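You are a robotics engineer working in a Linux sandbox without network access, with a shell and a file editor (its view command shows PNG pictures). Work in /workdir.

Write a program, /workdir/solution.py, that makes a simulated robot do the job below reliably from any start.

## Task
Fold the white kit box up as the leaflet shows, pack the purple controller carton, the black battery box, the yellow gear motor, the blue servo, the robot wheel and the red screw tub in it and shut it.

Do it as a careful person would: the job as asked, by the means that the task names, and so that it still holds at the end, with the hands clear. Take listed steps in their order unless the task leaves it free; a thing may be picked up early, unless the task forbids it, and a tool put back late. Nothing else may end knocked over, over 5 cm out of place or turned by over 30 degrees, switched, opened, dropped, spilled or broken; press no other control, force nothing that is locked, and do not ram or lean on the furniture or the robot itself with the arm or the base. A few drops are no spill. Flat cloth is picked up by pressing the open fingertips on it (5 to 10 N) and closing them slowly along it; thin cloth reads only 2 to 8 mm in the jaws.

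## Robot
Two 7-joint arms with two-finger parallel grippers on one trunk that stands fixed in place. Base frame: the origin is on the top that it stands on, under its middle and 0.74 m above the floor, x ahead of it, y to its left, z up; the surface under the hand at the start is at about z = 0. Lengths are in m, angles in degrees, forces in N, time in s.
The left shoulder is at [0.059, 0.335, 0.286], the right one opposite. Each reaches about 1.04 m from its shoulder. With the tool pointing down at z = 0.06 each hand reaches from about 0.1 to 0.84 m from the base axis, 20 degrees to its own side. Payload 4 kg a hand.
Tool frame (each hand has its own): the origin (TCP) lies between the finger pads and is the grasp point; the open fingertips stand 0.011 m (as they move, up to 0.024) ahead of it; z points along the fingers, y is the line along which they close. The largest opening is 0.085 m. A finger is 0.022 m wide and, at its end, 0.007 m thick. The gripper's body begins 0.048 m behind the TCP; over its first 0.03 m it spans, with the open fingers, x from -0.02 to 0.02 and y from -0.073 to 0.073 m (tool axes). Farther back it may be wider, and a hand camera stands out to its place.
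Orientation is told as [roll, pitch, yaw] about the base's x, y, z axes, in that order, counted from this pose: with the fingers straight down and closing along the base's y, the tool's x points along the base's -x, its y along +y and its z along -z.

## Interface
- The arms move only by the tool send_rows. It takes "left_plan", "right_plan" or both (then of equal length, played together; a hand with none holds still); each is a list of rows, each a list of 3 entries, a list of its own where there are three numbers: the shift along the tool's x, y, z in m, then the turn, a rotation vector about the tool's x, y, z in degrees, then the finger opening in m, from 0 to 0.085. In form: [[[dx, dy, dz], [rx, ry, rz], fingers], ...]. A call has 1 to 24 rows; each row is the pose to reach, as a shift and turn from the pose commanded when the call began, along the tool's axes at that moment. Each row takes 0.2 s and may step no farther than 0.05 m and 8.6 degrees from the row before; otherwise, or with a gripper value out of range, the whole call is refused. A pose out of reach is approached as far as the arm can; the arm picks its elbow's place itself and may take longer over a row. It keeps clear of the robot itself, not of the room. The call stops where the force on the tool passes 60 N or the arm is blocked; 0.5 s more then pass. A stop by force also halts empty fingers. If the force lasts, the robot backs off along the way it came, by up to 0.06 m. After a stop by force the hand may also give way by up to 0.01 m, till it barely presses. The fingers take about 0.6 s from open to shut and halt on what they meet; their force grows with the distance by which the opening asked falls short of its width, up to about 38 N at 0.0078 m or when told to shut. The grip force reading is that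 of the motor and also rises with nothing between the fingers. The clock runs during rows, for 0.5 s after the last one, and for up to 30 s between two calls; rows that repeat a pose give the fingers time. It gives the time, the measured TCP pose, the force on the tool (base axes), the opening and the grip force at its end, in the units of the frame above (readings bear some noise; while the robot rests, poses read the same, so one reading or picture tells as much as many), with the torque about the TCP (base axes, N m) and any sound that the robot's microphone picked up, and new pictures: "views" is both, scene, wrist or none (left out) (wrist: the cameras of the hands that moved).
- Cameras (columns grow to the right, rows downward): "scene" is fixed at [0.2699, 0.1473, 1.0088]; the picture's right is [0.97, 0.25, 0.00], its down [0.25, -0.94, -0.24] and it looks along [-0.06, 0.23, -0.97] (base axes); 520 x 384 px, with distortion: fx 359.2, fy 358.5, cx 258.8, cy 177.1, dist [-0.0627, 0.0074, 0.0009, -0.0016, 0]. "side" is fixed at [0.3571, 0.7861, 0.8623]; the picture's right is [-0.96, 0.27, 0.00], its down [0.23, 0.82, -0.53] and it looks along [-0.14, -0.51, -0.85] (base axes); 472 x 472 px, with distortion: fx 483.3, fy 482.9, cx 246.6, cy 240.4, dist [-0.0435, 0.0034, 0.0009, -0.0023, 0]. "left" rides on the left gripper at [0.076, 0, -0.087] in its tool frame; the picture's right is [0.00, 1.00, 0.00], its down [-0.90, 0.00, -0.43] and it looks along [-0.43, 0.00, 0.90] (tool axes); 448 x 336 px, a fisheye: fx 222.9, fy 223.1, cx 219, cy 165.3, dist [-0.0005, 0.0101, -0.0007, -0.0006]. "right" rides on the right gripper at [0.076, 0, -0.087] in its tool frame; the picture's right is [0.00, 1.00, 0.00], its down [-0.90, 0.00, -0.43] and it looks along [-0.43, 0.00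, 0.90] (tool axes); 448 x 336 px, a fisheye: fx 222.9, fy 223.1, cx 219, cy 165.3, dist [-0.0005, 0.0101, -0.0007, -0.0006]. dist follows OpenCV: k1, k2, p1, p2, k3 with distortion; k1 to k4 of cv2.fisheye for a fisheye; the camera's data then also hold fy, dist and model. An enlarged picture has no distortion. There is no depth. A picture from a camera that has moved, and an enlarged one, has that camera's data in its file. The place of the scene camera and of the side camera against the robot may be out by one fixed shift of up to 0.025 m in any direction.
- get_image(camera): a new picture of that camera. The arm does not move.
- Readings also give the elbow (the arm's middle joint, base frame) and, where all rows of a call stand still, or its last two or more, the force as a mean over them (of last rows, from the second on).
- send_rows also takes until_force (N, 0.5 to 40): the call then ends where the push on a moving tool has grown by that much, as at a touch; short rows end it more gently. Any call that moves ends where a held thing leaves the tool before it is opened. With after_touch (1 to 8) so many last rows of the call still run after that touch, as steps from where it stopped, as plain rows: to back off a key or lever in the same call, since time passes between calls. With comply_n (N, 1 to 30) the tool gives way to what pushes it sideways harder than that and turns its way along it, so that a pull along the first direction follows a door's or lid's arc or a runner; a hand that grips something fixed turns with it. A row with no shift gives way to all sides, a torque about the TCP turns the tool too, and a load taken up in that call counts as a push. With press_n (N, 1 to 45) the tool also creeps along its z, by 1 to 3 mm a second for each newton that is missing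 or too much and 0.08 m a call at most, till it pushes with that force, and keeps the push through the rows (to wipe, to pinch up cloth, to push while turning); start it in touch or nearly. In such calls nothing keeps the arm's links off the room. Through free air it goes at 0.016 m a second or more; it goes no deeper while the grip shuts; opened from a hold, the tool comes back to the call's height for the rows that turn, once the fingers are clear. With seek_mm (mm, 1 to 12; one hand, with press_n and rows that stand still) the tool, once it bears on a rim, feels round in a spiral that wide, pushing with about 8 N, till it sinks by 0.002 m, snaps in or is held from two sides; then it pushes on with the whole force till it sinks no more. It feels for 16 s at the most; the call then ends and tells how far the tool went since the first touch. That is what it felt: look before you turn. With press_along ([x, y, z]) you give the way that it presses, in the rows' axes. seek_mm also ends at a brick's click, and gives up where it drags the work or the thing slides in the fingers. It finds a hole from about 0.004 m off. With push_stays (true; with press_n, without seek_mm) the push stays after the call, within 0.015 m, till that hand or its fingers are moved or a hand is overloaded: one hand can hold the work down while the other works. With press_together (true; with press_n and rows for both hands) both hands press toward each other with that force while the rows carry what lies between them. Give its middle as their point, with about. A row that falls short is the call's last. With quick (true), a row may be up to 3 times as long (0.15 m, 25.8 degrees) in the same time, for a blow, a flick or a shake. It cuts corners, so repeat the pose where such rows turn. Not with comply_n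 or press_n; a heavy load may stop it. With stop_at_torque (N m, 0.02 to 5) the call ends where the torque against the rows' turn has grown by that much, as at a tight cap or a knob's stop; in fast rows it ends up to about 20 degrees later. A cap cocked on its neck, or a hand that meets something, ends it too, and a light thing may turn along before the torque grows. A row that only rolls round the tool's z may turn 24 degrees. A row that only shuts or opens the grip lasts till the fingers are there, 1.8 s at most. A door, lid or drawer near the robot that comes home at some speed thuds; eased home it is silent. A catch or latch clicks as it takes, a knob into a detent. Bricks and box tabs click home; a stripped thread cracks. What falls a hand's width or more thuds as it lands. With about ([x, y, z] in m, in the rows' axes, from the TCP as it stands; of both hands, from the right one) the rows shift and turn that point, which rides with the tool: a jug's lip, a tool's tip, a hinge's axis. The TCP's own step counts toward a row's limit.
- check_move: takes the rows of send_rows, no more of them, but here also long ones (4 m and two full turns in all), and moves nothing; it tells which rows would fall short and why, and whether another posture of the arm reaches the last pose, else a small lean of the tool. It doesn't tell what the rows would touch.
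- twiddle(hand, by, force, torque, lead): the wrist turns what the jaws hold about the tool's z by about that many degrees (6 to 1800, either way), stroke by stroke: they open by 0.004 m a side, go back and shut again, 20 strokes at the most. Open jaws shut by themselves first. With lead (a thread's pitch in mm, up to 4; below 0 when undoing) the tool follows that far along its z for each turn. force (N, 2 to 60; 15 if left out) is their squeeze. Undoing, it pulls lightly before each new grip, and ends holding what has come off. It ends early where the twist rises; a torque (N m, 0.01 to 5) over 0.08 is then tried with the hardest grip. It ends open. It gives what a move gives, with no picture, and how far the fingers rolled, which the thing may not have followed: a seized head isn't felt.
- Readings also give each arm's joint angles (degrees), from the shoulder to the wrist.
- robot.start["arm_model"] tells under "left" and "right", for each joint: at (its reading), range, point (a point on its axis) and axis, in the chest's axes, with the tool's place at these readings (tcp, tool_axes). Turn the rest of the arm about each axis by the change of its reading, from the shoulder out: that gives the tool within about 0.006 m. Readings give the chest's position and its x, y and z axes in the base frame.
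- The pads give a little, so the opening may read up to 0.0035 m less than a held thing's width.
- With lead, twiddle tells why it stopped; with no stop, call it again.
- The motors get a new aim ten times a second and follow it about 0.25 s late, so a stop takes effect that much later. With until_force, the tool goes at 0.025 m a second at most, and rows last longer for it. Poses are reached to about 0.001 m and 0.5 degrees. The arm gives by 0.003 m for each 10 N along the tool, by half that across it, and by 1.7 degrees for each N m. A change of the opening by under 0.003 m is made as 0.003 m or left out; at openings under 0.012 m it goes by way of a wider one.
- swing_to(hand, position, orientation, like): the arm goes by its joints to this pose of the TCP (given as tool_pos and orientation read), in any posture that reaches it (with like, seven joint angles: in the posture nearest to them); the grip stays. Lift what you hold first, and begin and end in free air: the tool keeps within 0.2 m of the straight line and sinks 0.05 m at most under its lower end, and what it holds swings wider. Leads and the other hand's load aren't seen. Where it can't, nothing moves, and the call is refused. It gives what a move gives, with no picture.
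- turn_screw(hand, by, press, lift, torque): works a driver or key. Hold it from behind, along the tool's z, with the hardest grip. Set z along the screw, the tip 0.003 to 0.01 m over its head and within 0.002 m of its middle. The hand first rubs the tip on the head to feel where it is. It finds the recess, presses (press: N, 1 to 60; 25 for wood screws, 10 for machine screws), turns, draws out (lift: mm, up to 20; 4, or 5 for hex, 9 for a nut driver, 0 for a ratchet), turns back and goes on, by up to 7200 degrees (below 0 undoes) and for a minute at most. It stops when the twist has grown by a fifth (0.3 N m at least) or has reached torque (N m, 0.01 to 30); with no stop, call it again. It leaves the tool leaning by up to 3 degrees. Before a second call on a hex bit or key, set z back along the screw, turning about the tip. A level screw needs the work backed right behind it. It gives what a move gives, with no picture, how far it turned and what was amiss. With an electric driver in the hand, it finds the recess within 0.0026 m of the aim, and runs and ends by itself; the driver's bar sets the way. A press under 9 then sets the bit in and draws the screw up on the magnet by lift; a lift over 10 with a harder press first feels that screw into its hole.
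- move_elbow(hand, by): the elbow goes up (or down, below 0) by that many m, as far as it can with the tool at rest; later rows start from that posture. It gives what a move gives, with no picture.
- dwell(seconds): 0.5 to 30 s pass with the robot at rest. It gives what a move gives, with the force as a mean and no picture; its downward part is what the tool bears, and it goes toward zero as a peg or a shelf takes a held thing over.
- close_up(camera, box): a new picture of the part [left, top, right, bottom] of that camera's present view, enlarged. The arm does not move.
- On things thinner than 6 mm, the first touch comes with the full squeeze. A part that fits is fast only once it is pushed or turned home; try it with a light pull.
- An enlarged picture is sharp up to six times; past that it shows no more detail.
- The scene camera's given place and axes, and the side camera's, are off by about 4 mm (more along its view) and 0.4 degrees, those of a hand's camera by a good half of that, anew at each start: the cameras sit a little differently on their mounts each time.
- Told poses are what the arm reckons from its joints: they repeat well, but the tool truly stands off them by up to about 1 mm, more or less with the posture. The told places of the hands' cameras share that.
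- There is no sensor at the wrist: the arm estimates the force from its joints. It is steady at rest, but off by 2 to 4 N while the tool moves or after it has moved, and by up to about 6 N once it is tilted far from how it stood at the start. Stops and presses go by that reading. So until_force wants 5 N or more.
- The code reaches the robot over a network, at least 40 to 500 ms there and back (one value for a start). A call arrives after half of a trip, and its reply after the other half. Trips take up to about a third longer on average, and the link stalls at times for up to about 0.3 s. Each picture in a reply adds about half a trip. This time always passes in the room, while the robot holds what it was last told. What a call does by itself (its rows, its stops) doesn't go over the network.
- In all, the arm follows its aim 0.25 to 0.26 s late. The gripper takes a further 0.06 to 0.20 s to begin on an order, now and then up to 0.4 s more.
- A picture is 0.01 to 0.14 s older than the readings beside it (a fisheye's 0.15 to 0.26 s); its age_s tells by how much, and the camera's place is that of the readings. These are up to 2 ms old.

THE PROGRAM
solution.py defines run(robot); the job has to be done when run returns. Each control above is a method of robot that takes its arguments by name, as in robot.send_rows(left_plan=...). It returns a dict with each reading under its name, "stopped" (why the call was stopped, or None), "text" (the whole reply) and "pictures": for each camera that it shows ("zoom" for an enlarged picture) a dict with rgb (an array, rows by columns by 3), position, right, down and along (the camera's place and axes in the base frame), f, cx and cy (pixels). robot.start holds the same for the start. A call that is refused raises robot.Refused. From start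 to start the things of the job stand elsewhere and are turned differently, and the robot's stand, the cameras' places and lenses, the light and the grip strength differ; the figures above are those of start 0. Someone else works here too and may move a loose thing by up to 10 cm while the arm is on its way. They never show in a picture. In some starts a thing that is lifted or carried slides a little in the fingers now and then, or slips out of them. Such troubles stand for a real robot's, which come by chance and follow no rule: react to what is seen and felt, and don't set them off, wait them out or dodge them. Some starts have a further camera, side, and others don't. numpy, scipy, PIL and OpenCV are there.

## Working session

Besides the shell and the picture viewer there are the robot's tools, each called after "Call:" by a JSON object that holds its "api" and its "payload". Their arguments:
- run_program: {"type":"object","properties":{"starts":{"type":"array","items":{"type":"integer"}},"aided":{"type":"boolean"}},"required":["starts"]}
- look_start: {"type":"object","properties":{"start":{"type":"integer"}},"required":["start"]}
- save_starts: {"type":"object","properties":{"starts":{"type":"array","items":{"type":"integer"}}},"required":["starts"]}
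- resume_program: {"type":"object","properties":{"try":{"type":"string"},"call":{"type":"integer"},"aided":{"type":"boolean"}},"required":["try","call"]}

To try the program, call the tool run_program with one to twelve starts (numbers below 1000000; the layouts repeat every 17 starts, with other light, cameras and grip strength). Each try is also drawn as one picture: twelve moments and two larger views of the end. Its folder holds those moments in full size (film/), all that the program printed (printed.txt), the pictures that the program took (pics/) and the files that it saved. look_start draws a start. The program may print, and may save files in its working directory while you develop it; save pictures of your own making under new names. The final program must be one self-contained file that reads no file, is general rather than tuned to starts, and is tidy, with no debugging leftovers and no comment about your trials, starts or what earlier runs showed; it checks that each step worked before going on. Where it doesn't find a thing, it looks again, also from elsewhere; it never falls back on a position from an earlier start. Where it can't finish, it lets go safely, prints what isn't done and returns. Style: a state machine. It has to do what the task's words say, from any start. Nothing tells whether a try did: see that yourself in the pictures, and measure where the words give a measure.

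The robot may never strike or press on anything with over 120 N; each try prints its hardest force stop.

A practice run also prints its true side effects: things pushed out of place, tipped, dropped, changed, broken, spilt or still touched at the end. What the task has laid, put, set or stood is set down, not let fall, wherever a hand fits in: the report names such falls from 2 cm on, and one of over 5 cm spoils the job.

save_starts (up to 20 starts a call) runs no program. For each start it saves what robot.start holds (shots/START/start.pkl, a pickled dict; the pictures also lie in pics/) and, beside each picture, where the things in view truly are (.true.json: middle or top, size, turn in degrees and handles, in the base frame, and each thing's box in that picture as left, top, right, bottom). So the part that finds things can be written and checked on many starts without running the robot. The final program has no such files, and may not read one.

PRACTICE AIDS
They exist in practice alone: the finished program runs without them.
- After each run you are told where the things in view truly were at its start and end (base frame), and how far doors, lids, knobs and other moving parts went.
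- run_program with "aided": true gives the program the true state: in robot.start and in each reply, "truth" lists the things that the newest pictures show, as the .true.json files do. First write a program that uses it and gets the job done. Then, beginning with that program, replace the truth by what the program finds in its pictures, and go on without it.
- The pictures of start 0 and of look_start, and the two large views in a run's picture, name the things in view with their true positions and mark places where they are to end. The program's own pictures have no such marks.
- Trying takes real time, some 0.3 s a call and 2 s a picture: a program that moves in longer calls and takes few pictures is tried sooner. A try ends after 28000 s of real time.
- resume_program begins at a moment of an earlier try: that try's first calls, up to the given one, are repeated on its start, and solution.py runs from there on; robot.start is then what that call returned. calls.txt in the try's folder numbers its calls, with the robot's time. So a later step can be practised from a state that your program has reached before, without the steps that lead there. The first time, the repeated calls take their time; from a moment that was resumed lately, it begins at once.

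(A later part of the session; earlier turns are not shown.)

```bash
cd /workdir && cat src/35_placing.py src/40_motion.py
```

```text
# ---------------------------------------------------------------- where the box should lie

GOOD_MERIT, CARD_MARGIN = 0.008, 0.012
PIXEL, CELL, CELLS, YAW_STEP = 0.0025, 5, 32, 5.0
SWING_ARM, LONG_CARRY = 0.2, 0.45
LONGEST_DRAG, DRAG_SLIP = 0.1, 1.5


def slide_frames(start, goal, step=0.02):
    """The box's frames on a straight way from start to goal."""
    swing = wrap(goal.yaw - start.yaw)
    count = int(max(np.linalg.norm(goal.origin - start.origin), 0.3 * np.radians(abs(swing))) / step) + 2
    return [Frame.on_table(*(start.origin + share * (goal.origin - start.origin))[:2], start.yaw + share * swing)
            for share in np.linspace(0, 1, count)]


def frames_along(corners, step):
    return corners[:1] + [frame for a, b in zip(corners, corners[1:]) for frame in slide_frames(a, b, step)[1:]]


class Lattice:
    """Places and turns round the box's own, and the shortest free slide to each of them."""

    def __init__(self, box, room, table, rim, may_turn):
        self.box, self.yaws = box, np.arange(-180, 181, YAW_STEP) if may_turn else np.zeros(1)
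        self.half = CELL * CELLS + int(0.36 / PIXEL)
        ticks = np.arange(-self.half, self.half + 1) * PIXEL
        ground = box(np.stack(np.meshgrid(ticks, ticks, [0.006], indexing="ij"), -1))
        self.low, self.footing = clearance(room, ground), -table.distance(ground[:, :, 0])
        self.high = np.minimum(self.low, clearance(STAND, ground))
        self.room = self.room_for(rim, FLOOR_CORNERS)
        self.home = (len(self.yaws) // 2, CELLS, CELLS)
        self.least = min(CARD_MARGIN - 0.004, self.room[self.home] - 0.001)
        regions = ndimage.label(self.room >= self.least, np.ones((3, 3, 3)))[0]
        self.nodes = np.argwhere(regions == regions[self.home])
        self.marks = (self.nodes - self.home) * (SWING_ARM * np.radians(YAW_STEP), CELL * PIXEL, CELL * PIXEL)
        pairs = spatial.cKDTree(self.nodes).query_pairs(1.8, output_type="ndarray").T
        tight = 1 + 150 * np.maximum(0.02 - self.at_nodes(self.room), 0)
        lengths = np.linalg.norm(self.marks[pairs[0]] - self.marks[pairs[1]], axis=1) * tight[pairs].mean(0)
        graph = sparse.coo_matrix((lengths, pairs), (len(self.nodes),) * 2)
        start = np.abs(self.marks).sum(1).argmin()
        self.way, self.before = sparse.csgraph.dijkstra(graph, False, start, True)

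    def at_nodes(self, volume):
        return volume[tuple(self.nodes.T)]

    def least_under(self, field, points):
        least, span = np.ones((len(self.yaws), 2 * CELLS + 1, 2 * CELLS + 1), np.float32), 2 * CELL * CELLS + 1
        points = points[np.unique((points[:, :2] / 0.008).round(), axis=0, return_index=True)[1]]
        for layer, yaw in zip(least, self.yaws):
            for i, j, _ in (points @ turn(Z, yaw).T / PIXEL).round().astype(int) + self.half - CELL * CELLS:
                np.minimum(layer, field[i:i + span:CELL, j:j + span:CELL], out=layer)
        return least

    def room_for(self, points, backed):
        """The room round card points, flat ones passing under the robot's feet, and the table left round others."""
        raised = points[:, 2] > 0.006
        return np.minimum.reduce([self.least_under(self.low, points[~raised]), self.least_under(self.high, points[raised]),
                                  self.least_under(self.footing, backed)])

    def frame(self, node):
        return self.box.moved(*self.marks[node, 1:], self.yaws[self.nodes[node, 0]])

    def path(self, node):
        """The corners of the slide to a node."""
        chain = [node]
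        while self.before[chain[-1]] >= 0:
            chain.append(self.before[chain[-1]])
        chain, corners = chain[::-1], [0]
        room = self.at_nodes(self.room)[chain]
        while corners[-1] < len(chain) - 1:
            a = corners[-1]
            for b in range(len(chain) - 1, a, -1):
                line = np.linspace(self.nodes[chain[a]], self.nodes[chain[b]], 2 * (b - a) + 1)
                passed = ndimage.map_coordinates(self.room, line.T, order=1, mode="nearest").min()
                if b == a + 1 or (passed > min(room[a:b + 1].min(), 0.02) - 0.002 and abs(line[-1, 0] - line[0, 0]) < 20):
                    corners.append(b)
                    break
        return [self.frame(chain[i]) for i in corners]


class Placer:
    """Judges where on the table the box gives the arms room for what comes next."""

    def __init__(self, planner):
        self.planner, self.table, self.ahead, folds = planner, None, {}, {}
        self.tray, self.pickers = None, dict.fromkeys(KINDS, HANDS)
        for name in itertools.chain(*STAGES):
            self.ahead[name] = Step(name, folds)
            folds.update(outcomes(name)[-1])

    def plan(self, step, box, joints_now=None, rough=False):
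        """The hands' parts in a step where the box lies: (merit, worker, holder), or None."""
        sweep = box(step.sweep)
        room = min(clearance(self.planner.room, sweep), clearance(STAND, sweep[sweep[:, 2] > 0.006]))
        if room < 0.005 or self.table.distance(box(step.backing)).max() > 0:
            return None
        work, hold = step.rough if rough else (step.work, step.hold)
        if hold:
            plan = self.planner.together(work, hold, box, joints_now, 3 if rough else 10)
        else:
            choice = self.planner.alone(work, box, joints_now, self.pickers.get(step.name, HANDS))
            carry = 0.08 * max(np.linalg.norm(box.origin - self.tray.origin) - LONG_CARRY, 0) * (step.name in KINDS)
            plan = choice and (merit(choice.room, choice.price + carry), choice, None)
        return plan and (min(plan[0], room + 0.002), *plan[1:])

    def prospect(self, box, stages, rough):
        """About how many of the coming steps can be made where the box lies, the roomy ones counting more."""
        total = 0.0
        for stage in stages:
            plans = [self.plan(self.ahead[name], box, rough=rough) for name in stage]
            merits = np.array([plan[0] for plan in plans if plan and plan[0] > 0])
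            total += np.minimum(0.2 + 70 * merits, 0.8 + 12 * merits).sum() * (0.3 if stage[0] in KINDS else 1)
            rough = True
            if len(merits) < len(stage):
                break
        return total

    def move(self, box, folds, stages, joints_now=None):
        """The best slide for the coming steps, as far as one grip can take it: (frames, choice), or None."""
        grips = wall_grips(folds)
        lattice = Lattice(box, self.planner.room, self.table, rim_points(Frame(), folds), grips is not None)
        dragged = grips is None
        grips, toil = (holds(FLOOR_SPOTS, []), 5 * lattice.way) if dragged else (grips, 2 * lattice.way)
        fits = [lattice.at_nodes(lattice.room_for(self.ahead[name].sweep, self.ahead[name].backing)) for name in stages[0]]
        fits = np.clip(np.minimum(fits, lattice.at_nodes(lattice.room)) - 0.004, 0, 0.012).sum(0) / 0.012
        rated = {}

        def rate(nodes, count, rough):
            nodes = np.array([node for node in nodes if fits[node] > 0 and (node not in rated or not rough)], int)
            chance = fits[nodes] * np.exp(-toil[nodes] / 0.3)
            for node in nodes[np.argsort(self.planner.random.exponential(size=len(nodes)) / chance)[:count]]:
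                rated[node] = self.prospect(lattice.frame(node), stages, rough)
            return sorted(rated, key=lambda node: toil[node] - rated[node] - 9 * (rated[node] > 0))

        for rough in (True, True, False):
            best = rate(range(len(fits)), 70, rough)
            for node in best[:3]:
                best = rate(np.flatnonzero(np.linalg.norm(lattice.marks - lattice.marks[node], axis=1) < 0.03), 8, rough)
            if best and rated[best[0]] > 0.8:
                break
        for node in best[:6]:
            corners = lattice.path(node)
            frames = frames_along(corners[:2], 0.01)[:round(LONGEST_DRAG / 0.01) + 1] if dragged else frames_along(corners, 0.02)
            for share in (1, 0.7, 0.45) if rated[node] > 0 and len(frames) > 1 else ():
                part = frames[:max(2, round(share * len(frames)))]
                passed = part[:-1:2] + part[-1:]
                if dragged:
                    passed = [box, Frame(box.origin + DRAG_SLIP * (part[-1].origin - box.origin), box.axes)]
                choice = self.planner.alone(grips.carried(passed), Frame(), joints_now)
                if choice:
                    return part, choice
        return None


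# ---------------------------------------------------------------- moving the hands

MOST_ROWS, ROW_TURN = 24, 8.0


def between(a, b, share):
    twist = Rotation.from_matrix(a.axes.T @ b.axes).as_rotvec()
    return Pose(a.position + (b.position - a.position) * share, a.axes @ Rotation.from_rotvec(twist * share).as_matrix(),
                a.width + (b.width - a.width) * share, b.pace)


def rows_needed(a, b):
    twist = np.degrees(Rotation.from_matrix(a.axes.T @ b.axes).magnitude())
    way = np.linalg.norm(b.position - a.position) + abs(b.width - a.width) / 2
    return max(1, int(np.ceil(max(way / b.pace, twist / ROW_TURN) - 1e-6)))


class Hands:
    """Both arms: what they read, what they were last told, and how they get about."""

    def __init__(self, robot, planner):
        self.robot, self.planner = robot, planner
        self.reading, self.aim = dict(robot.start), {}
        for hand in HANDS:
            self.aim[hand] = self.pose(hand)

    def note(self, reply):
        self.reading.update(reply)
        return reply

    def pose(self, hand):
        axes = Rotation.from_euler("xyz", self.reading[hand + "_orientation"], degrees=True).as_matrix() @ TOOL_DOWN
        return Pose(np.array(self.reading[hand + "_tool_pos"]), axes, np.clip(self.width(hand), 0, WIDEST))

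    def width(self, hand):
        return self.reading[hand + "_width"]

    def force(self, hand):
        return np.array(self.reading[hand + "_wrist_force"])

    def joints(self):
        return {hand: np.radians(self.reading[hand + "_joint angles"]) for hand in HANDS}

    def spheres(self, hand):
        return self.planner.arms[hand].spheres(self.joints()[hand][None], self.aim[hand].width)

    def settle(self, hand):
        self.aim[hand] = self.pose(hand)._replace(width=self.aim[hand].width)

    def follow(self, ways, may_stop=False, **options):
        """Take the hands through their lists of poses together; True unless the robot stopped on the way."""
        rows, last = [], {hand: self.aim[hand] for hand in ways}
        for goals in zip(*ways.values()):
            goals = {hand: self.loaded(hand, goal) for hand, goal in zip(ways, goals)}
            count = max(rows_needed(last[hand], goal) for hand, goal in goals.items())
            rows += [{hand: between(last[hand], goal, (i + 1) / count) for hand, goal in goals.items()}
                     for i in range(count)]
            last = goals
        while rows:
            batch = rows[:MOST_ROWS]
            plans = {hand + "_plan": [self.row(self.aim[hand], row[hand]) for row in batch] for hand in ways}
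            reply = self.note(self.robot.send_rows(**plans, **options))
            self.aim.update(batch[-1])
            stop, short = reply["stopped"] or "", any("out of reach" in key for key in reply)
            if not stop and not short:
                rows = rows[MOST_ROWS:]
                continue
            for hand in ways:
                self.settle(hand)
            if may_stop and not short:
                return False
            if "left the tool" not in stop:
                raise Trouble(stop or "a pose is out of reach")
            rest = rows[int(re.search(r"row (\d+)", stop).group(1)):] or rows[-1:]
            return self.follow({hand: [row[hand] for row in rest] for hand in ways}, **options)
        return True

    @staticmethod
    def row(origin, pose):
        shift = origin.axes.T @ (pose.position - origin.position)
        twist = Rotation.from_matrix(origin.axes.T @ pose.axes).as_rotvec(degrees=True)
        return [shift.round(5).tolist(), twist.round(3).tolist(), float(np.clip(pose.width, 0, WIDEST))]

    def shift(self, hand, by, pace=FAST, **options):
        aim = self.aim[hand]
        return self.follow({hand: [aim._replace(position=aim.position + by, pace=pace)]}, **options)

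    def set_jaws(self, hand, width):
        if abs(width - self.aim[hand].width) > 0.002:
            self.follow({hand: [self.aim[hand]._replace(width=width)]})

    def give(self, hand):
        return self.planner.arms[hand].give(self.joints()[hand])

    def push(self, hand):
        """The force that the hand puts on things, from how far it stays behind its aim."""
        return np.linalg.solve(self.give(hand), self.aim[hand].position - self.pose(hand).position)

    def loaded(self, hand, pose):
        """The aim at which the hand bears straight down at a pose with its load."""
        return pose._replace(position=pose.position - pose.load * self.give(hand) @ Z, load=0.0) if pose.load else pose

    def swing(self, hand, joints, splits=2):
        """Swing to a posture; where the arm finds no way, take it in halves and at last by rows."""
        position, axes = (a[0] for a in self.planner.arms[hand].forward(joints[None])[:2])
        angles = Rotation.from_matrix(axes @ TOOL_DOWN).as_euler("xyz", degrees=True)
        try:
            reply = self.note(self.robot.swing_to(hand=hand, position=position.tolist(), orientation=angles.tolist(),
                                                  like=np.degrees(joints).round(2).tolist()))
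        except self.robot.Refused:
            if not splits:
                self.follow({hand: [Pose(position, axes, self.aim[hand].width, 0.025)]})
                return
            self.swing(hand, (self.joints()[hand] + joints) / 2, splits - 1)
            self.swing(hand, joints, splits - 1)
            return
        self.settle(hand)
        if reply["stopped"]:
            raise Trouble(reply["stopped"])

    def itinerary(self, goals, widths, obstacles, keep_off):
        """Swings, one arm at a time, that end in the goal postures with an idle arm clear of the work."""
        now, idle = self.joints(), [hand for hand in HANDS if hand not in goals]
        in_the_way = [hand for hand in idle if gap_between(self.spheres(hand), keep_off[OTHER[hand]], ARM_RADII) < 0.03]
        orders = [] if in_the_way else [[(hand, goals[hand]) for hand in order] for order in itertools.permutations(goals)]
        for rank in range(3):
            for hand in in_the_way or HANDS:
                rests = self.planner.rests(hand, now, obstacles, keep_off.get(OTHER[hand]))
                if rank < len(rests):
                    orders.append([(hand, rests[rank])] + [(h, goals[h]) for h in (OTHER[hand], hand) if h in goals])
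        for effort in (0, 1, 3):
            for order in orders:
                joints, swings = dict(now), []
                for hand, goal in order:
                    other = self.planner.arms[OTHER[hand]].spheres(joints[OTHER[hand]][None], widths[OTHER[hand]])
                    postures = self.planner.route(hand, joints[hand], goal, widths[hand], obstacles, other, effort)
                    if postures is None:
                        break
                    joints[hand] = goal
                    swings.append((hand, postures))
                else:
                    return swings
        raise Trouble("no free way for the arms")

    def bring(self, choices, frame, obstacles):
        """Take the hands to where their strokes begin."""
        starts = {choice.hand: choice.stroke.placed(frame).poses()[0] for choice in choices}
        goals = {c.hand: self.planner.arms[c.hand].refine(c.joints[0], *starts[c.hand][:2]) for c in choices}
        widths = {hand: max(self.aim[hand].width, starts.get(hand, self.aim[hand]).width) for hand in HANDS}
        now = self.joints()
        for hand, postures in self.itinerary(goals, widths, obstacles, {c.hand: c.spheres for c in choices}):
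            if len(postures) > 1 or np.abs(postures[0] - now[hand]).max() > 0.05:
                for joints in postures:
                    self.swing(hand, joints)
                now = self.joints()
        self.follow({hand: [pose._replace(pace=FAST)] for hand, pose in starts.items()})
```

```bash
cd /workdir && cat src/50_job.py dev.py F.sh L.sh C.sh mk.sh
```

```text
# ---------------------------------------------------------------- the state machine

MOST_TRIES, MOST_SLIDES, MOST_TROUBLES = 5, 7, 14
CLEAR_VOTE, FOLDED_EAR_WIDTH = 120, 0.0052


def apart(a, b, points):
    return np.linalg.norm(a(points) - b(points), axis=-1).max()


def item_block(name, frame):
    kind = KINDS[name]
    half = vec(kind.length, kind.width, 0) * (0.44 if kind.round else 0.5)
    return Block(frame, -half, half + Z * (kind.height + TRAY_FLOOR))


class Job:
    """Each state is a method that does its part and returns the next state."""

    def __init__(self, robot):
        self.robot, self.planner = robot, Planner(robot.start)
        self.hands = Hands(robot, self.planner)
        self.eyes, self.placer = Eyes(robot, self.hands), Placer(self.planner)
        self.todo, self.tries = list(itertools.chain(*STAGES)), collections.Counter()
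        self.step = self.plan = self.held = self.unchecked = self.pinched = None
        self.slides, self.troubles, self.sights = 0, 0, []

    def run(self):
        state = self.survey
        while state:
            try:
                state = state()
            except (Trouble, self.robot.Refused) as trouble:
                print(f"{self.step or 'looking round'}: {trouble}")
                self.troubles += 1
                state = self.recover if self.troubles < MOST_TROUBLES else self.give_up if state != self.give_up else None
        print("Not done: " + ", ".join(self.todo) if self.todo else "The box is folded, packed and shut.")

    # ---- what the states share

    @property
    def box(self):
        return self.eyes.tracker.box

    @property
    def folds(self):
        return self.eyes.tracker.folds

    def stages(self):
        return [names for names in ([name for name in stage if name in self.todo] for stage in STAGES) if names]

    def bring(self, choices, frame):
        self.hands.bring(choices, frame, standing_blocks(self.box, self.folds))

    def touched(self, shift):
        self.eyes.tracker.loosen(shift, 2.0)
        self.sights = []

    def go_and_see(self, target, distance, hands=HANDS):
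        """Take a hand's camera to a new view of a place; gives the pictures, those of the fixed cameras too."""
        choices = []
        for hand in hands:
            blockers = np.r_[POLE_SPHERES, BASE_SPHERES, np.c_[self.hands.spheres(OTHER[hand])[0], ARM_RADII]]
            earlier = [axes for other, axes in self.sights if other == hand or len(hands) > 1]
            options = viewpoints(target, distance, self.hands.aim[hand].width, earlier, blockers)
            options.avoiding(standing_blocks(self.box, self.folds), allowance=-0.02)
            choices.append(self.planner.alone(options, Frame(), self.hands.joints(), (hand,)))
        choice = max(filter(None, choices), key=lambda c: merit(c.room, c.price), default=None)
        if not choice:
            return self.eyes.look(*hands, *self.eyes.fixed)
        self.sights.append((choice.hand, choice.stroke.axes[0]))
        self.bring([choice], Frame())
        return self.eyes.look(choice.hand, *self.eyes.fixed)

    def see_box(self, *hands):
        """Make sure of the box's place, from where the hands are or else from better places."""
        verdict = self.eyes.follow_box(self.eyes.look(*hands, *self.eyes.fixed[:1]))
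        for attempt in range(4):
            if verdict != "lost" and self.eyes.tracker.doubt() < 0.0022:
                return attempt == 0
            verdict = self.eyes.follow_box(self.go_and_see(self.box.origin, 0.4), reach=0.16 + 0.2 * attempt)
        if verdict == "lost":
            raise Trouble("the box is not to be found")
        return False

    def still_there(self, planned, *hands):
        """A last look with the hands in place; true if the plan holds."""
        return self.see_box(*hands) and apart(planned, self.box, FLOOR_CORNERS) < 0.008

    def learn_room(self, views):
        self.planner.things = self.eyes.obstacles(views)
        self.placer.table, self.placer.tray = self.eyes.table, self.eyes.tray

    # ---- the states

    def survey(self):
        """Find everything, and let each hand's camera see the blank from two sides, which shows how it is mounted."""
        eyes = self.eyes
        views = eyes.look(*eyes.fixed, *HANDS)
        found = eyes.find_all(views)
        self.learn_room(views)
        for hand in HANDS * 2:
            fresh = self.go_and_see(self.box(Y * 0.06), 0.42, (hand,))
            views += fresh
            found = found and eyes.follow_box(fresh) != "lost" or eyes.find_all(views[-6:])
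        if not found:
            raise Trouble("the blank is not to be found")
        along = eyes.table.frame.axes[:, 0] * np.sign((self.box.origin - eyes.tray.origin) @ eyes.table.frame.axes[:, 0])
        views += self.go_and_see(eyes.table.frame.origin + along * (eyes.table.half[0] - 0.25), 0.5)
        self.learn_room(views)
        return self.choose

    def choose(self):
        """Take the roomiest step of those that are due, or make room."""
        if self.held:
            return self.stow
        if not self.todo:
            return None
        due = self.stages()[0]
        self.step = due[0]
        if any(self.tries[name] >= MOST_TRIES for name in due) or self.slides > MOST_SLIDES:
            return self.give_up
        if any(name in KINDS and name not in self.eyes.items for name in due):
            return self.seek
        for name in set(due) & set(KINDS):
            self.placer.pickers[name] = [hand for hand in HANDS if self.pick_plan(name, hand, GRIP_LEANS)]
        plans = {name: self.placer.plan(Step(name, self.folds), self.box, self.hands.joints()) for name in due}
        plans = {name: plan for name, plan in plans.items() if plan and plan[0] > GOOD_MERIT - 0.003 * self.slides}
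        if not plans:
            return self.slide
        self.step = max(plans, key=lambda name: plans[name][0])
        self.plan = plans[self.step]
        return self.fetch if self.step in KINDS else self.fold

    def slide(self):
        """Move the box over the table: by a standing wall, or while it is flat with a pressing fingertip."""
        self.slides += 1
        planned = self.box
        move = self.placer.move(planned, self.folds, self.stages(), self.hands.joints())
        if not move:
            return self.choose
        frames, choice = move
        hand, stroke = choice.hand, choice.stroke
        self.bring([choice], planned)
        if not self.still_there(planned, hand):
            return self.choose
        way = stroke.placed(self.box).poses()
        self.touched(0.004)
        if "wall" in stroke.note:
            self.hands.follow({hand: way[1:] + way[-1:] * 2})
            for frame in (frames[1:][i:i + 12] for i in range(0, len(frames) - 1, 12)):
                self.hands.follow({hand: [stroke.placed(f).poses()[-1]._replace(pace=0.015) for f in frame]})
                self.eyes.tracker.put_box(frame[-1], 0.004)
            self.hands.follow({hand: stroke.placed(frames[-1]).poses()[-2::-1]})
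        else:
            self.drag(hand, way, frames[-1].origin)
        self.see_box(hand)
        return self.choose

    def drag(self, hand, way, goal):
        """The fingertip slips on the card, so look how far the card has followed and go on."""
        pressing, left = way[-1], DRAG_SLIP * np.linalg.norm(goal - self.box.origin)
        self.hands.follow({hand: way[1:]})
        for _ in range(3):
            rest = goal - self.box.origin
            length = min(np.linalg.norm(rest), left)
            if length < 0.004:
                break
            pressing, left = pressing._replace(position=pressing.position + unit(rest) * length), left - length
            self.hands.follow({hand: [pressing]})
            self.eyes.tracker.put_box(Frame(self.box.origin + unit(rest) * length / DRAG_SLIP, self.box.axes), 0.008)
            self.eyes.follow_box(self.eyes.look(hand, *self.eyes.fixed))
        self.hands.follow({hand: [pressing._replace(position=pressing.position + Z * HOVER, load=0.0, pace=0.02)]})

    def fold(self):
        """One hand presses the card down, where the step needs that, and the other makes the stroke."""
        planned, (_, worker, holder) = self.box, self.plan
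        choices = [choice for choice in (worker, holder) if choice]
        self.bring(choices, planned)
        if not self.still_there(planned, *(choice.hand for choice in choices)):
            self.tries[self.step] += 0.5
            return self.choose
        self.tries[self.step] += 1
        if holder:
            press = holder.stroke.placed(self.box).poses()
            self.hands.follow({holder.hand: press[1:]})
            self.touched(0.0007)
            self.eyes.follow_box(self.eyes.look(worker.hand), reach=0.02)
        way, squeeze = worker.stroke.placed(self.box).poses(), worker.stroke.note.get("squeeze")
        self.unchecked, self.pinched = self.step, None
        if squeeze:
            self.hands.follow({worker.hand: way[:squeeze + 1]})
            self.pinched, way = self.hands.width(worker.hand), way[squeeze + 1:]
        self.hands.follow({worker.hand: way})
        if holder:
            self.hands.follow({holder.hand: press[-2::-1]})
        return self.check

    def check(self):
        """See what the stroke has done to the creases."""
        name, eyes, possible = self.unchecked, self.eyes, outcomes(self.unchecked)
        good = np.array([made(name, {**self.folds, **outcome}) for outcome in possible])
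        felt = name in EARS and (self.pinched or 0) > FOLDED_EAR_WIDTH
        self.touched(0.003 if self.plan[2] else 0.008)
        eyes.votes = np.where(np.arange(len(possible)) == len(possible) - 1, 1 + 2 * CLEAR_VOTE * felt, 0.0)
        eyes.tracker.put_folds(possible[-1], 7)
        for attempt in range(4):
            views = self.go_and_see(self.box(PANELS[name].crease * (0.5, 0.7, 0)), 0.36) if attempt else eyes.look(*HANDS, *eyes.fixed)
            verdict = eyes.follow_box(views, possible)
            lead = abs(eyes.votes[good].max() - eyes.votes[~good].max())
            exact = name in EARS + ("inner wall",) or eyes.tracker.doubt(name) < 2.5
            if verdict != "lost" and lead > CLEAR_VOTE and exact and eyes.tracker.doubt() < 0.0022:
                break
        self.unchecked, self.slides = None, 0
        if made(name, self.folds):
            self.todo.remove(name)
        return self.choose

    def seek(self):
        """Look for the things that are still to be packed: on the tray, in the box, round them, all over the table."""
        eyes, middle = self.eyes, self.eyes.table.frame.origin
        for target, distance, reach in ((eyes.tray.origin, 0.3, 0.25), (self.box.origin, 0.3, 0.25), (eyes.tray.origin, 0.42, 0.45),
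                                        (self.box.origin, 0.42, 0.45), (middle, 0.5, 0.85)):
            missing = [name for name in KINDS if name in self.todo and name not in eyes.items]
            if missing:
                views = self.go_and_see(target, distance)
                for name in missing:
                    eyes.find_item(name, views[:1], target, reach) or eyes.find_item(name, views[1:], target, reach)
        self.tries.update(name for name in KINDS if name in self.todo and name not in eyes.items for _ in range(2))
        return self.choose

    def pick_plan(self, name, hand, leans):
        item = self.eyes.items[name]
        others = [item_block(other, frame) for other, frame in self.eyes.items.items() if other != name and other in self.todo]
        options = pick_strokes(KINDS[name], leans)
        obstacles = others + standing_blocks(self.box, self.folds)
        gap = clearance(obstacles, item(options.spheres), HAND_RADII).min(1)
        options.room = np.minimum(options.room, 2 * gap + 0.016)
        return self.planner.without("tray").alone(options, item, self.hands.joints(), (hand,))

    def place_plan(self, name, hand, lean, joints):
        return self.planner.alone(place_strokes(KINDS[name], (lean,), slot_of(KINDS[name])), self.box, {hand: joints}, (hand,))

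    def fetch(self):
        """Take the next thing up."""
        name, eyes, pairs = self.step, self.eyes, []
        for hand, lean in itertools.product(self.placer.pickers[name], GRIP_LEANS):
            pick = self.pick_plan(name, hand, (lean,))
            place = pick and self.place_plan(name, hand, lean, pick.joints[-1])
            if place:
                pairs.append((merit(min(pick.room, place.room), pick.price + place.price), pick))
        if not pairs:
            return self.slide
        pick, planned, kind = max(pairs, key=lambda pair: pair[0])[1], eyes.items.pop(name), KINDS[name]
        self.tries[name] += 0.5
        self.bring([pick], planned)
        if not eyes.find_item(name, eyes.look(pick.hand), planned.origin, 0.13):
            return self.choose
        swivel = 0.0 if kind.round else wrap(eyes.items[name].yaw - planned.yaw, 180)
        item = Frame(eyes.items[name].origin, planned.axes @ turn(Z, swivel))
        if apart(planned, item, np.r_[[X, -X]] * 0.05) > 0.02:
            return self.choose
        way = pick.stroke.placed(item).poses()
        del eyes.items[name]
        self.hands.follow({pick.hand: way[:-1]})
        if abs(self.hands.width(pick.hand) - kind.width) > 0.0038:
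            self.hands.follow({pick.hand: way[2::-1]})
            return self.choose
        self.held = (pick.hand, pick.stroke.note["lean"], item)
        self.hands.follow({pick.hand: way[-1:]})
        return self.stow

    def holding(self):
        hand = self.held[0]
        if self.hands.width(hand) < self.hands.aim[hand].width + 0.0025:
            self.held = None
        return bool(self.held)

    def stow(self):
        """Set the held thing down in its place in the box, and see that it stands there."""
        name, planned, (hand, lean, _) = self.step, self.box, self.held
        place = self.place_plan(name, hand, lean, self.hands.joints()[hand])
        if not self.holding():
            return self.choose
        if not place:
            self.put_back()
            return self.choose
        self.bring([place], planned)
        if not self.holding() or not self.still_there(planned, hand):
            return self.choose
        way = place.stroke.placed(self.box).poses()
        self.hands.follow({hand: way[:3]})
        self.held = None
        self.hands.follow({hand: way[3:]})
        self.touched(0.0007)
        if self.eyes.find_item(name, self.eyes.look(hand), self.box((*KINDS[name].slot, 0)), 0.1) and self.packed(name):
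            self.todo.remove(name)
            self.slides = 0
        return self.choose if set(self.todo) & set(KINDS) else self.count

    def packed(self, name):
        """Whether a thing lies in the box, clear of where the wings and the tuck flap go."""
        corners = self.box.local(np.concatenate(LOOKS[name].placed(self.eyes.items[name])))
        return bool((np.abs(corners[:, :2]) < (0.092, 0.069)).all() and corners[:, 1].min() > -0.063)

    def put_back(self):
        hand, lean, item = self.held
        options = place_strokes(KINDS[self.step], (lean,), Frame(Z * TRAY_FLOOR))
        choice = self.planner.without("tray").alone(options, item, self.hands.joints(), (hand,))
        if not choice:
            raise Trouble("there is no way to set the thing down")
        self.bring([choice], item)
        self.held = None
        self.hands.follow({hand: choice.stroke.placed(item).poses()})

    def count(self):
        """See all six things in the box before it is shut."""
        missing = list(KINDS)
        for attempt in range(3):
            views = self.go_and_see(self.box.origin, 0.3)
            self.eyes.follow_box(views)
            for name in missing:
                self.eyes.items.pop(name, None)
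                self.eyes.find_item(name, views[:1], self.box.origin, 0.12)
            missing = [name for name in missing if name not in self.eyes.items or not self.packed(name)]
            if not missing:
                break
        self.todo += missing
        return self.choose

    def recover(self):
        """Let go of the card, lift the hands clear and see how things stand."""
        for hand in sorted(HANDS, key=lambda hand: self.hands.push(hand)[2], reverse=True):
            self.lift(hand)
        if not self.planner.things:
            return self.survey
        if self.unchecked:
            return self.check
        self.touched(0.004)
        self.see_box(*HANDS)
        return self.choose

    def lift(self, hand):
        hands, aim = self.hands, self.hands.aim[hand]
        if aim.position[2] < HOVER + 0.02:
            if not (self.held and self.held[0] == hand) and hands.width(hand) > aim.width + 0.001:
                hands.set_jaws(hand, min(hands.width(hand) + 0.016, WIDEST))
            hands.shift(hand, Z * (HOVER + 0.03 - aim.position[2]), EASY, may_stop=True)

    def give_up(self):
        for hand in HANDS:
            self.lift(hand)
        return None


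def run(robot):
    Job(robot).run()


# ======== dev only
import time as _time, traceback as _tb
def print(*a):
    open('log.txt','a').write(' '.join(str(x) for x in a)+'\n')
log=print
np.set_printoptions(precision=4,suppress=True,linewidth=200); cv2.setNumThreads(1)
ALIAS={'left lid wing':'left wing','right lid wing':'right wing','lid flap':'tuck flap'}
ab=lambda k:''.join(w[0] for w in k.split())+k[-1]*(k=='lid')
class Spy:
    def __init__(s,r): s.r=r; s.start=dict(r.start); s.Refused=r.Refused; s.T={}; s.fresh={}; s.n=0; s.np=0; s.take(r.start)
    def take(s,rep):
        got={ALIAS.get(t['name'].replace('white kit box ',''),t['name'].replace('white kit box ','')):t for t in rep.get('truth') or []}; s.T.update(got); s.fresh.update(got)
    def __getattr__(s,k):
        f=getattr(s.r,k)
        def g(**kw):
            try: rep=f(**kw)
            except s.Refused as e: log('   refused',k,str(e)[:150]); raise
            s.n+=1
            if k=='get_image': s.np+=1; s.take(rep)
            else: s.fresh={}
            if rep.get('stopped'): log('   stopped',k,rep['stopped'][:200])
            for key in rep:
                if 'sound' in key or 'heard' in key: log('   sound',rep[key])
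            return rep
        return g
def box_err(j):
    r=j.robot; t=r.fresh.get('white kit box'); tr=j.eyes.tracker; out='box %d,%d,%d d%.1f'%(*(tr.box.origin[:2]*1000),tr.box.yaw,tr.doubt()*1000)
    if t: out+=' err %.1f,%.1f,%.1f'%(*((tr.box.origin[:2]-t['centre'][:2])@tr.box.axes[:2,:2]*1000),wrap(tr.box.yaw-t['yaw']))+(' TILT %s'%t['tilt'] if t['tilt']>1 else '')
    return out
def fold_err(j,only=None):
    f=j.eyes.tracker.folds; T=j.robot.fresh
    return ' '.join('%s=%d/%s'%(ab(k),round(f[k]),round(T[k]['now']) if k in T else '?') for k in f if (only and k in only) or (k in T and abs(f[k]-T[k]['now'])>6))
def instrument(j):
    def wrap_state(n):
        f=getattr(j,n)
        def g(*a,**k):
            t0=_time.process_time(); step=j.step
            if n not in('choose',): log('%s %s t=%d call=%d pic=%d'%(n.upper(),j.step,j.hands.reading['time'],j.robot.n,j.robot.np),
                '%s m%d z%s'%(j.plan[1].hand,j.plan[0]*1000,j.plan[1].stroke.axes[0][:,2].round(1)) if n=='fold' else '')
            r=f(*a,**k); dt=_time.process_time()-t0
            if n=='check': log('   ->','OK' if step not in j.todo else 'FAILED',fold_err(j,outcomes(step)[-1]),'pinch',j.pinched,'votes',(j.eyes.votes-j.eyes.votes.max()).round().astype(int))
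            if dt>8: log('   cpu',n,round(dt))
            return r
        setattr(j,n,g)
    for n in 'survey choose slide fold check seek fetch stow count recover give_up'.split(): wrap_state(n)
    fb=j.eyes.follow_box
    def follow_box(views,*a,**k):
        r=fb(views,*a,**k); log('    ',''.join(v.camera[:2] for v in views),r,box_err(j),fold_err(j)); return r
    j.eyes.follow_box=follow_box
    fi=j.eyes.find_item
    def find_item(name,views,*a,**k):
        r=fi(name,views,*a,**k); t=j.robot.fresh.get(name); f=j.eyes.items.get(name)
        log('     item',name.split()[-1],views[0].camera,r,'err %.1f,%.1f,%d'%(*((f.origin[:2]-t['centre'][:2])*1000),wrap(f.yaw-t['yaw'],180)*(not KINDS[name].round)) if r and t else f.origin[:2] if r else t and t['centre'],'TILT %s'%t['tilt'] if t and t['tilt']>3 else ''); return r
    j.eyes.find_item=find_item
    mv=j.placer.move
    def move(*a):
        r=mv(*a); log('     move',r and (r[1].hand,r[1].stroke.note,len(r[0]),r[0][-1].origin[:2].round(3),round(r[0][-1].yaw))); return r
    j.placer.move=move
    RES=[]; up=j.eyes.tracker.__class__.update
    def update(self,judge,count=None):
        r=up(self,judge,count); t=j.robot.fresh.get('white kit box')
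        if t: RES.append((self.box.origin[:2],self.box.yaw,t['centre'],t['yaw'],len(j.todo))); __import__('pickle').dump(RES,open('res.pkl','wb'))
        return r
    j.eyes.tracker.__class__.update=update
def run(robot):
    try:
        j=Job(Spy(robot)); instrument(j); dev_hook(j); j.run()
        log('END t=%d'%j.hands.reading['time'],'mounts',{c:(j.eyes.tracker.state[17+6*k:23+6*k]*([1000]*3+[57.3]*3)).round(1).tolist() for k,c in enumerate(CAMERAS)})
    except Exception: log(_tb.format_exc())
def dev_hook(j): pass
#!/bin/bash
# short log: states, verdicts, troubles
n=${1:-$(ls runs | tail -1 | cut -c1-3)}
for d in runs/${n}_${2:-*}; do python3 - "$d" <<'P'
import sys,re
L=open(sys.argv[1]+'/log.txt').read().splitlines(); out=[]; ab=lambda k:''.join(w[0] for w in k.split())
for l in L:
    m=re.match(r'([A-Z_]+) (.*?) t=(\d+) call=(\d+)',l)
    if m:
        st,step,t,c=m.groups()
        if st in('CHECK','STOW'): continue
        out.append({'FOLD':'','FETCH':'+'}.get(st,st.lower()+':')+(ab(step) if st in('FOLD','FETCH') else '')+'@'+c)
    elif l.startswith('   ->'):
        if 'FAILED' in l: out.append('\n  !!'+l.strip()[:170]+'\n')
    elif re.match(r'     [a-z]+ (seen|unseen) ',l):
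        e=re.search(r'err (\S+?),(\S+?),',l)
        if e and max(abs(float(x)) for x in e.groups())>3.5 and len(out)>1 and ' seen' in l: out.append('\n  ?'+l.strip()[:150]+'\n')
    elif l.startswith('     item'):
        e=re.search(r'err (\S+?),(\S+?),(\S+)',l)
        if 'False' in l or 'TILT' in l or e and (max(abs(float(x)) for x in e.groups()[:2])>4 or abs(float(e.group(3)))>9): out.append('\n  ?'+l.strip()[:150]+'\n')
    elif l.startswith('     move') and 'None' not in l or l.startswith('   cpu') or l.startswith('   refused swing'): pass
    else: out.append('\n  '+l.strip()[:(12 if l.startswith('END') else 200)]+'\n')
print('#',sys.argv[1],re.sub(r'\n\s*\n','\n',' '.join(out)).rstrip())
P
done
#!/bin/bash
n=${1:-$(ls runs | tail -1 | cut -c1-3)}
for d in runs/${n}_*; do echo "# $d"; cat $d/log.txt 2>/dev/null | sed 's/ \[\]$//' | cut -c1-${W:-160}; done
#!/bin/bash
# ./C.sh run t0 t1 : calls between two times
awk -v a=$2 -v b=$3 '$2>=a && $2<=b {printf "%s:%s:%s ", $1,$2,substr($4,1,4)} END {print ""}' runs/$1*/calls.txt
#!/bin/bash
cd /workdir; cat src/[1-5]*.py dev.py "$@" > solution.py; python3 -c "import ast;ast.parse(open('solution.py').read())"
```

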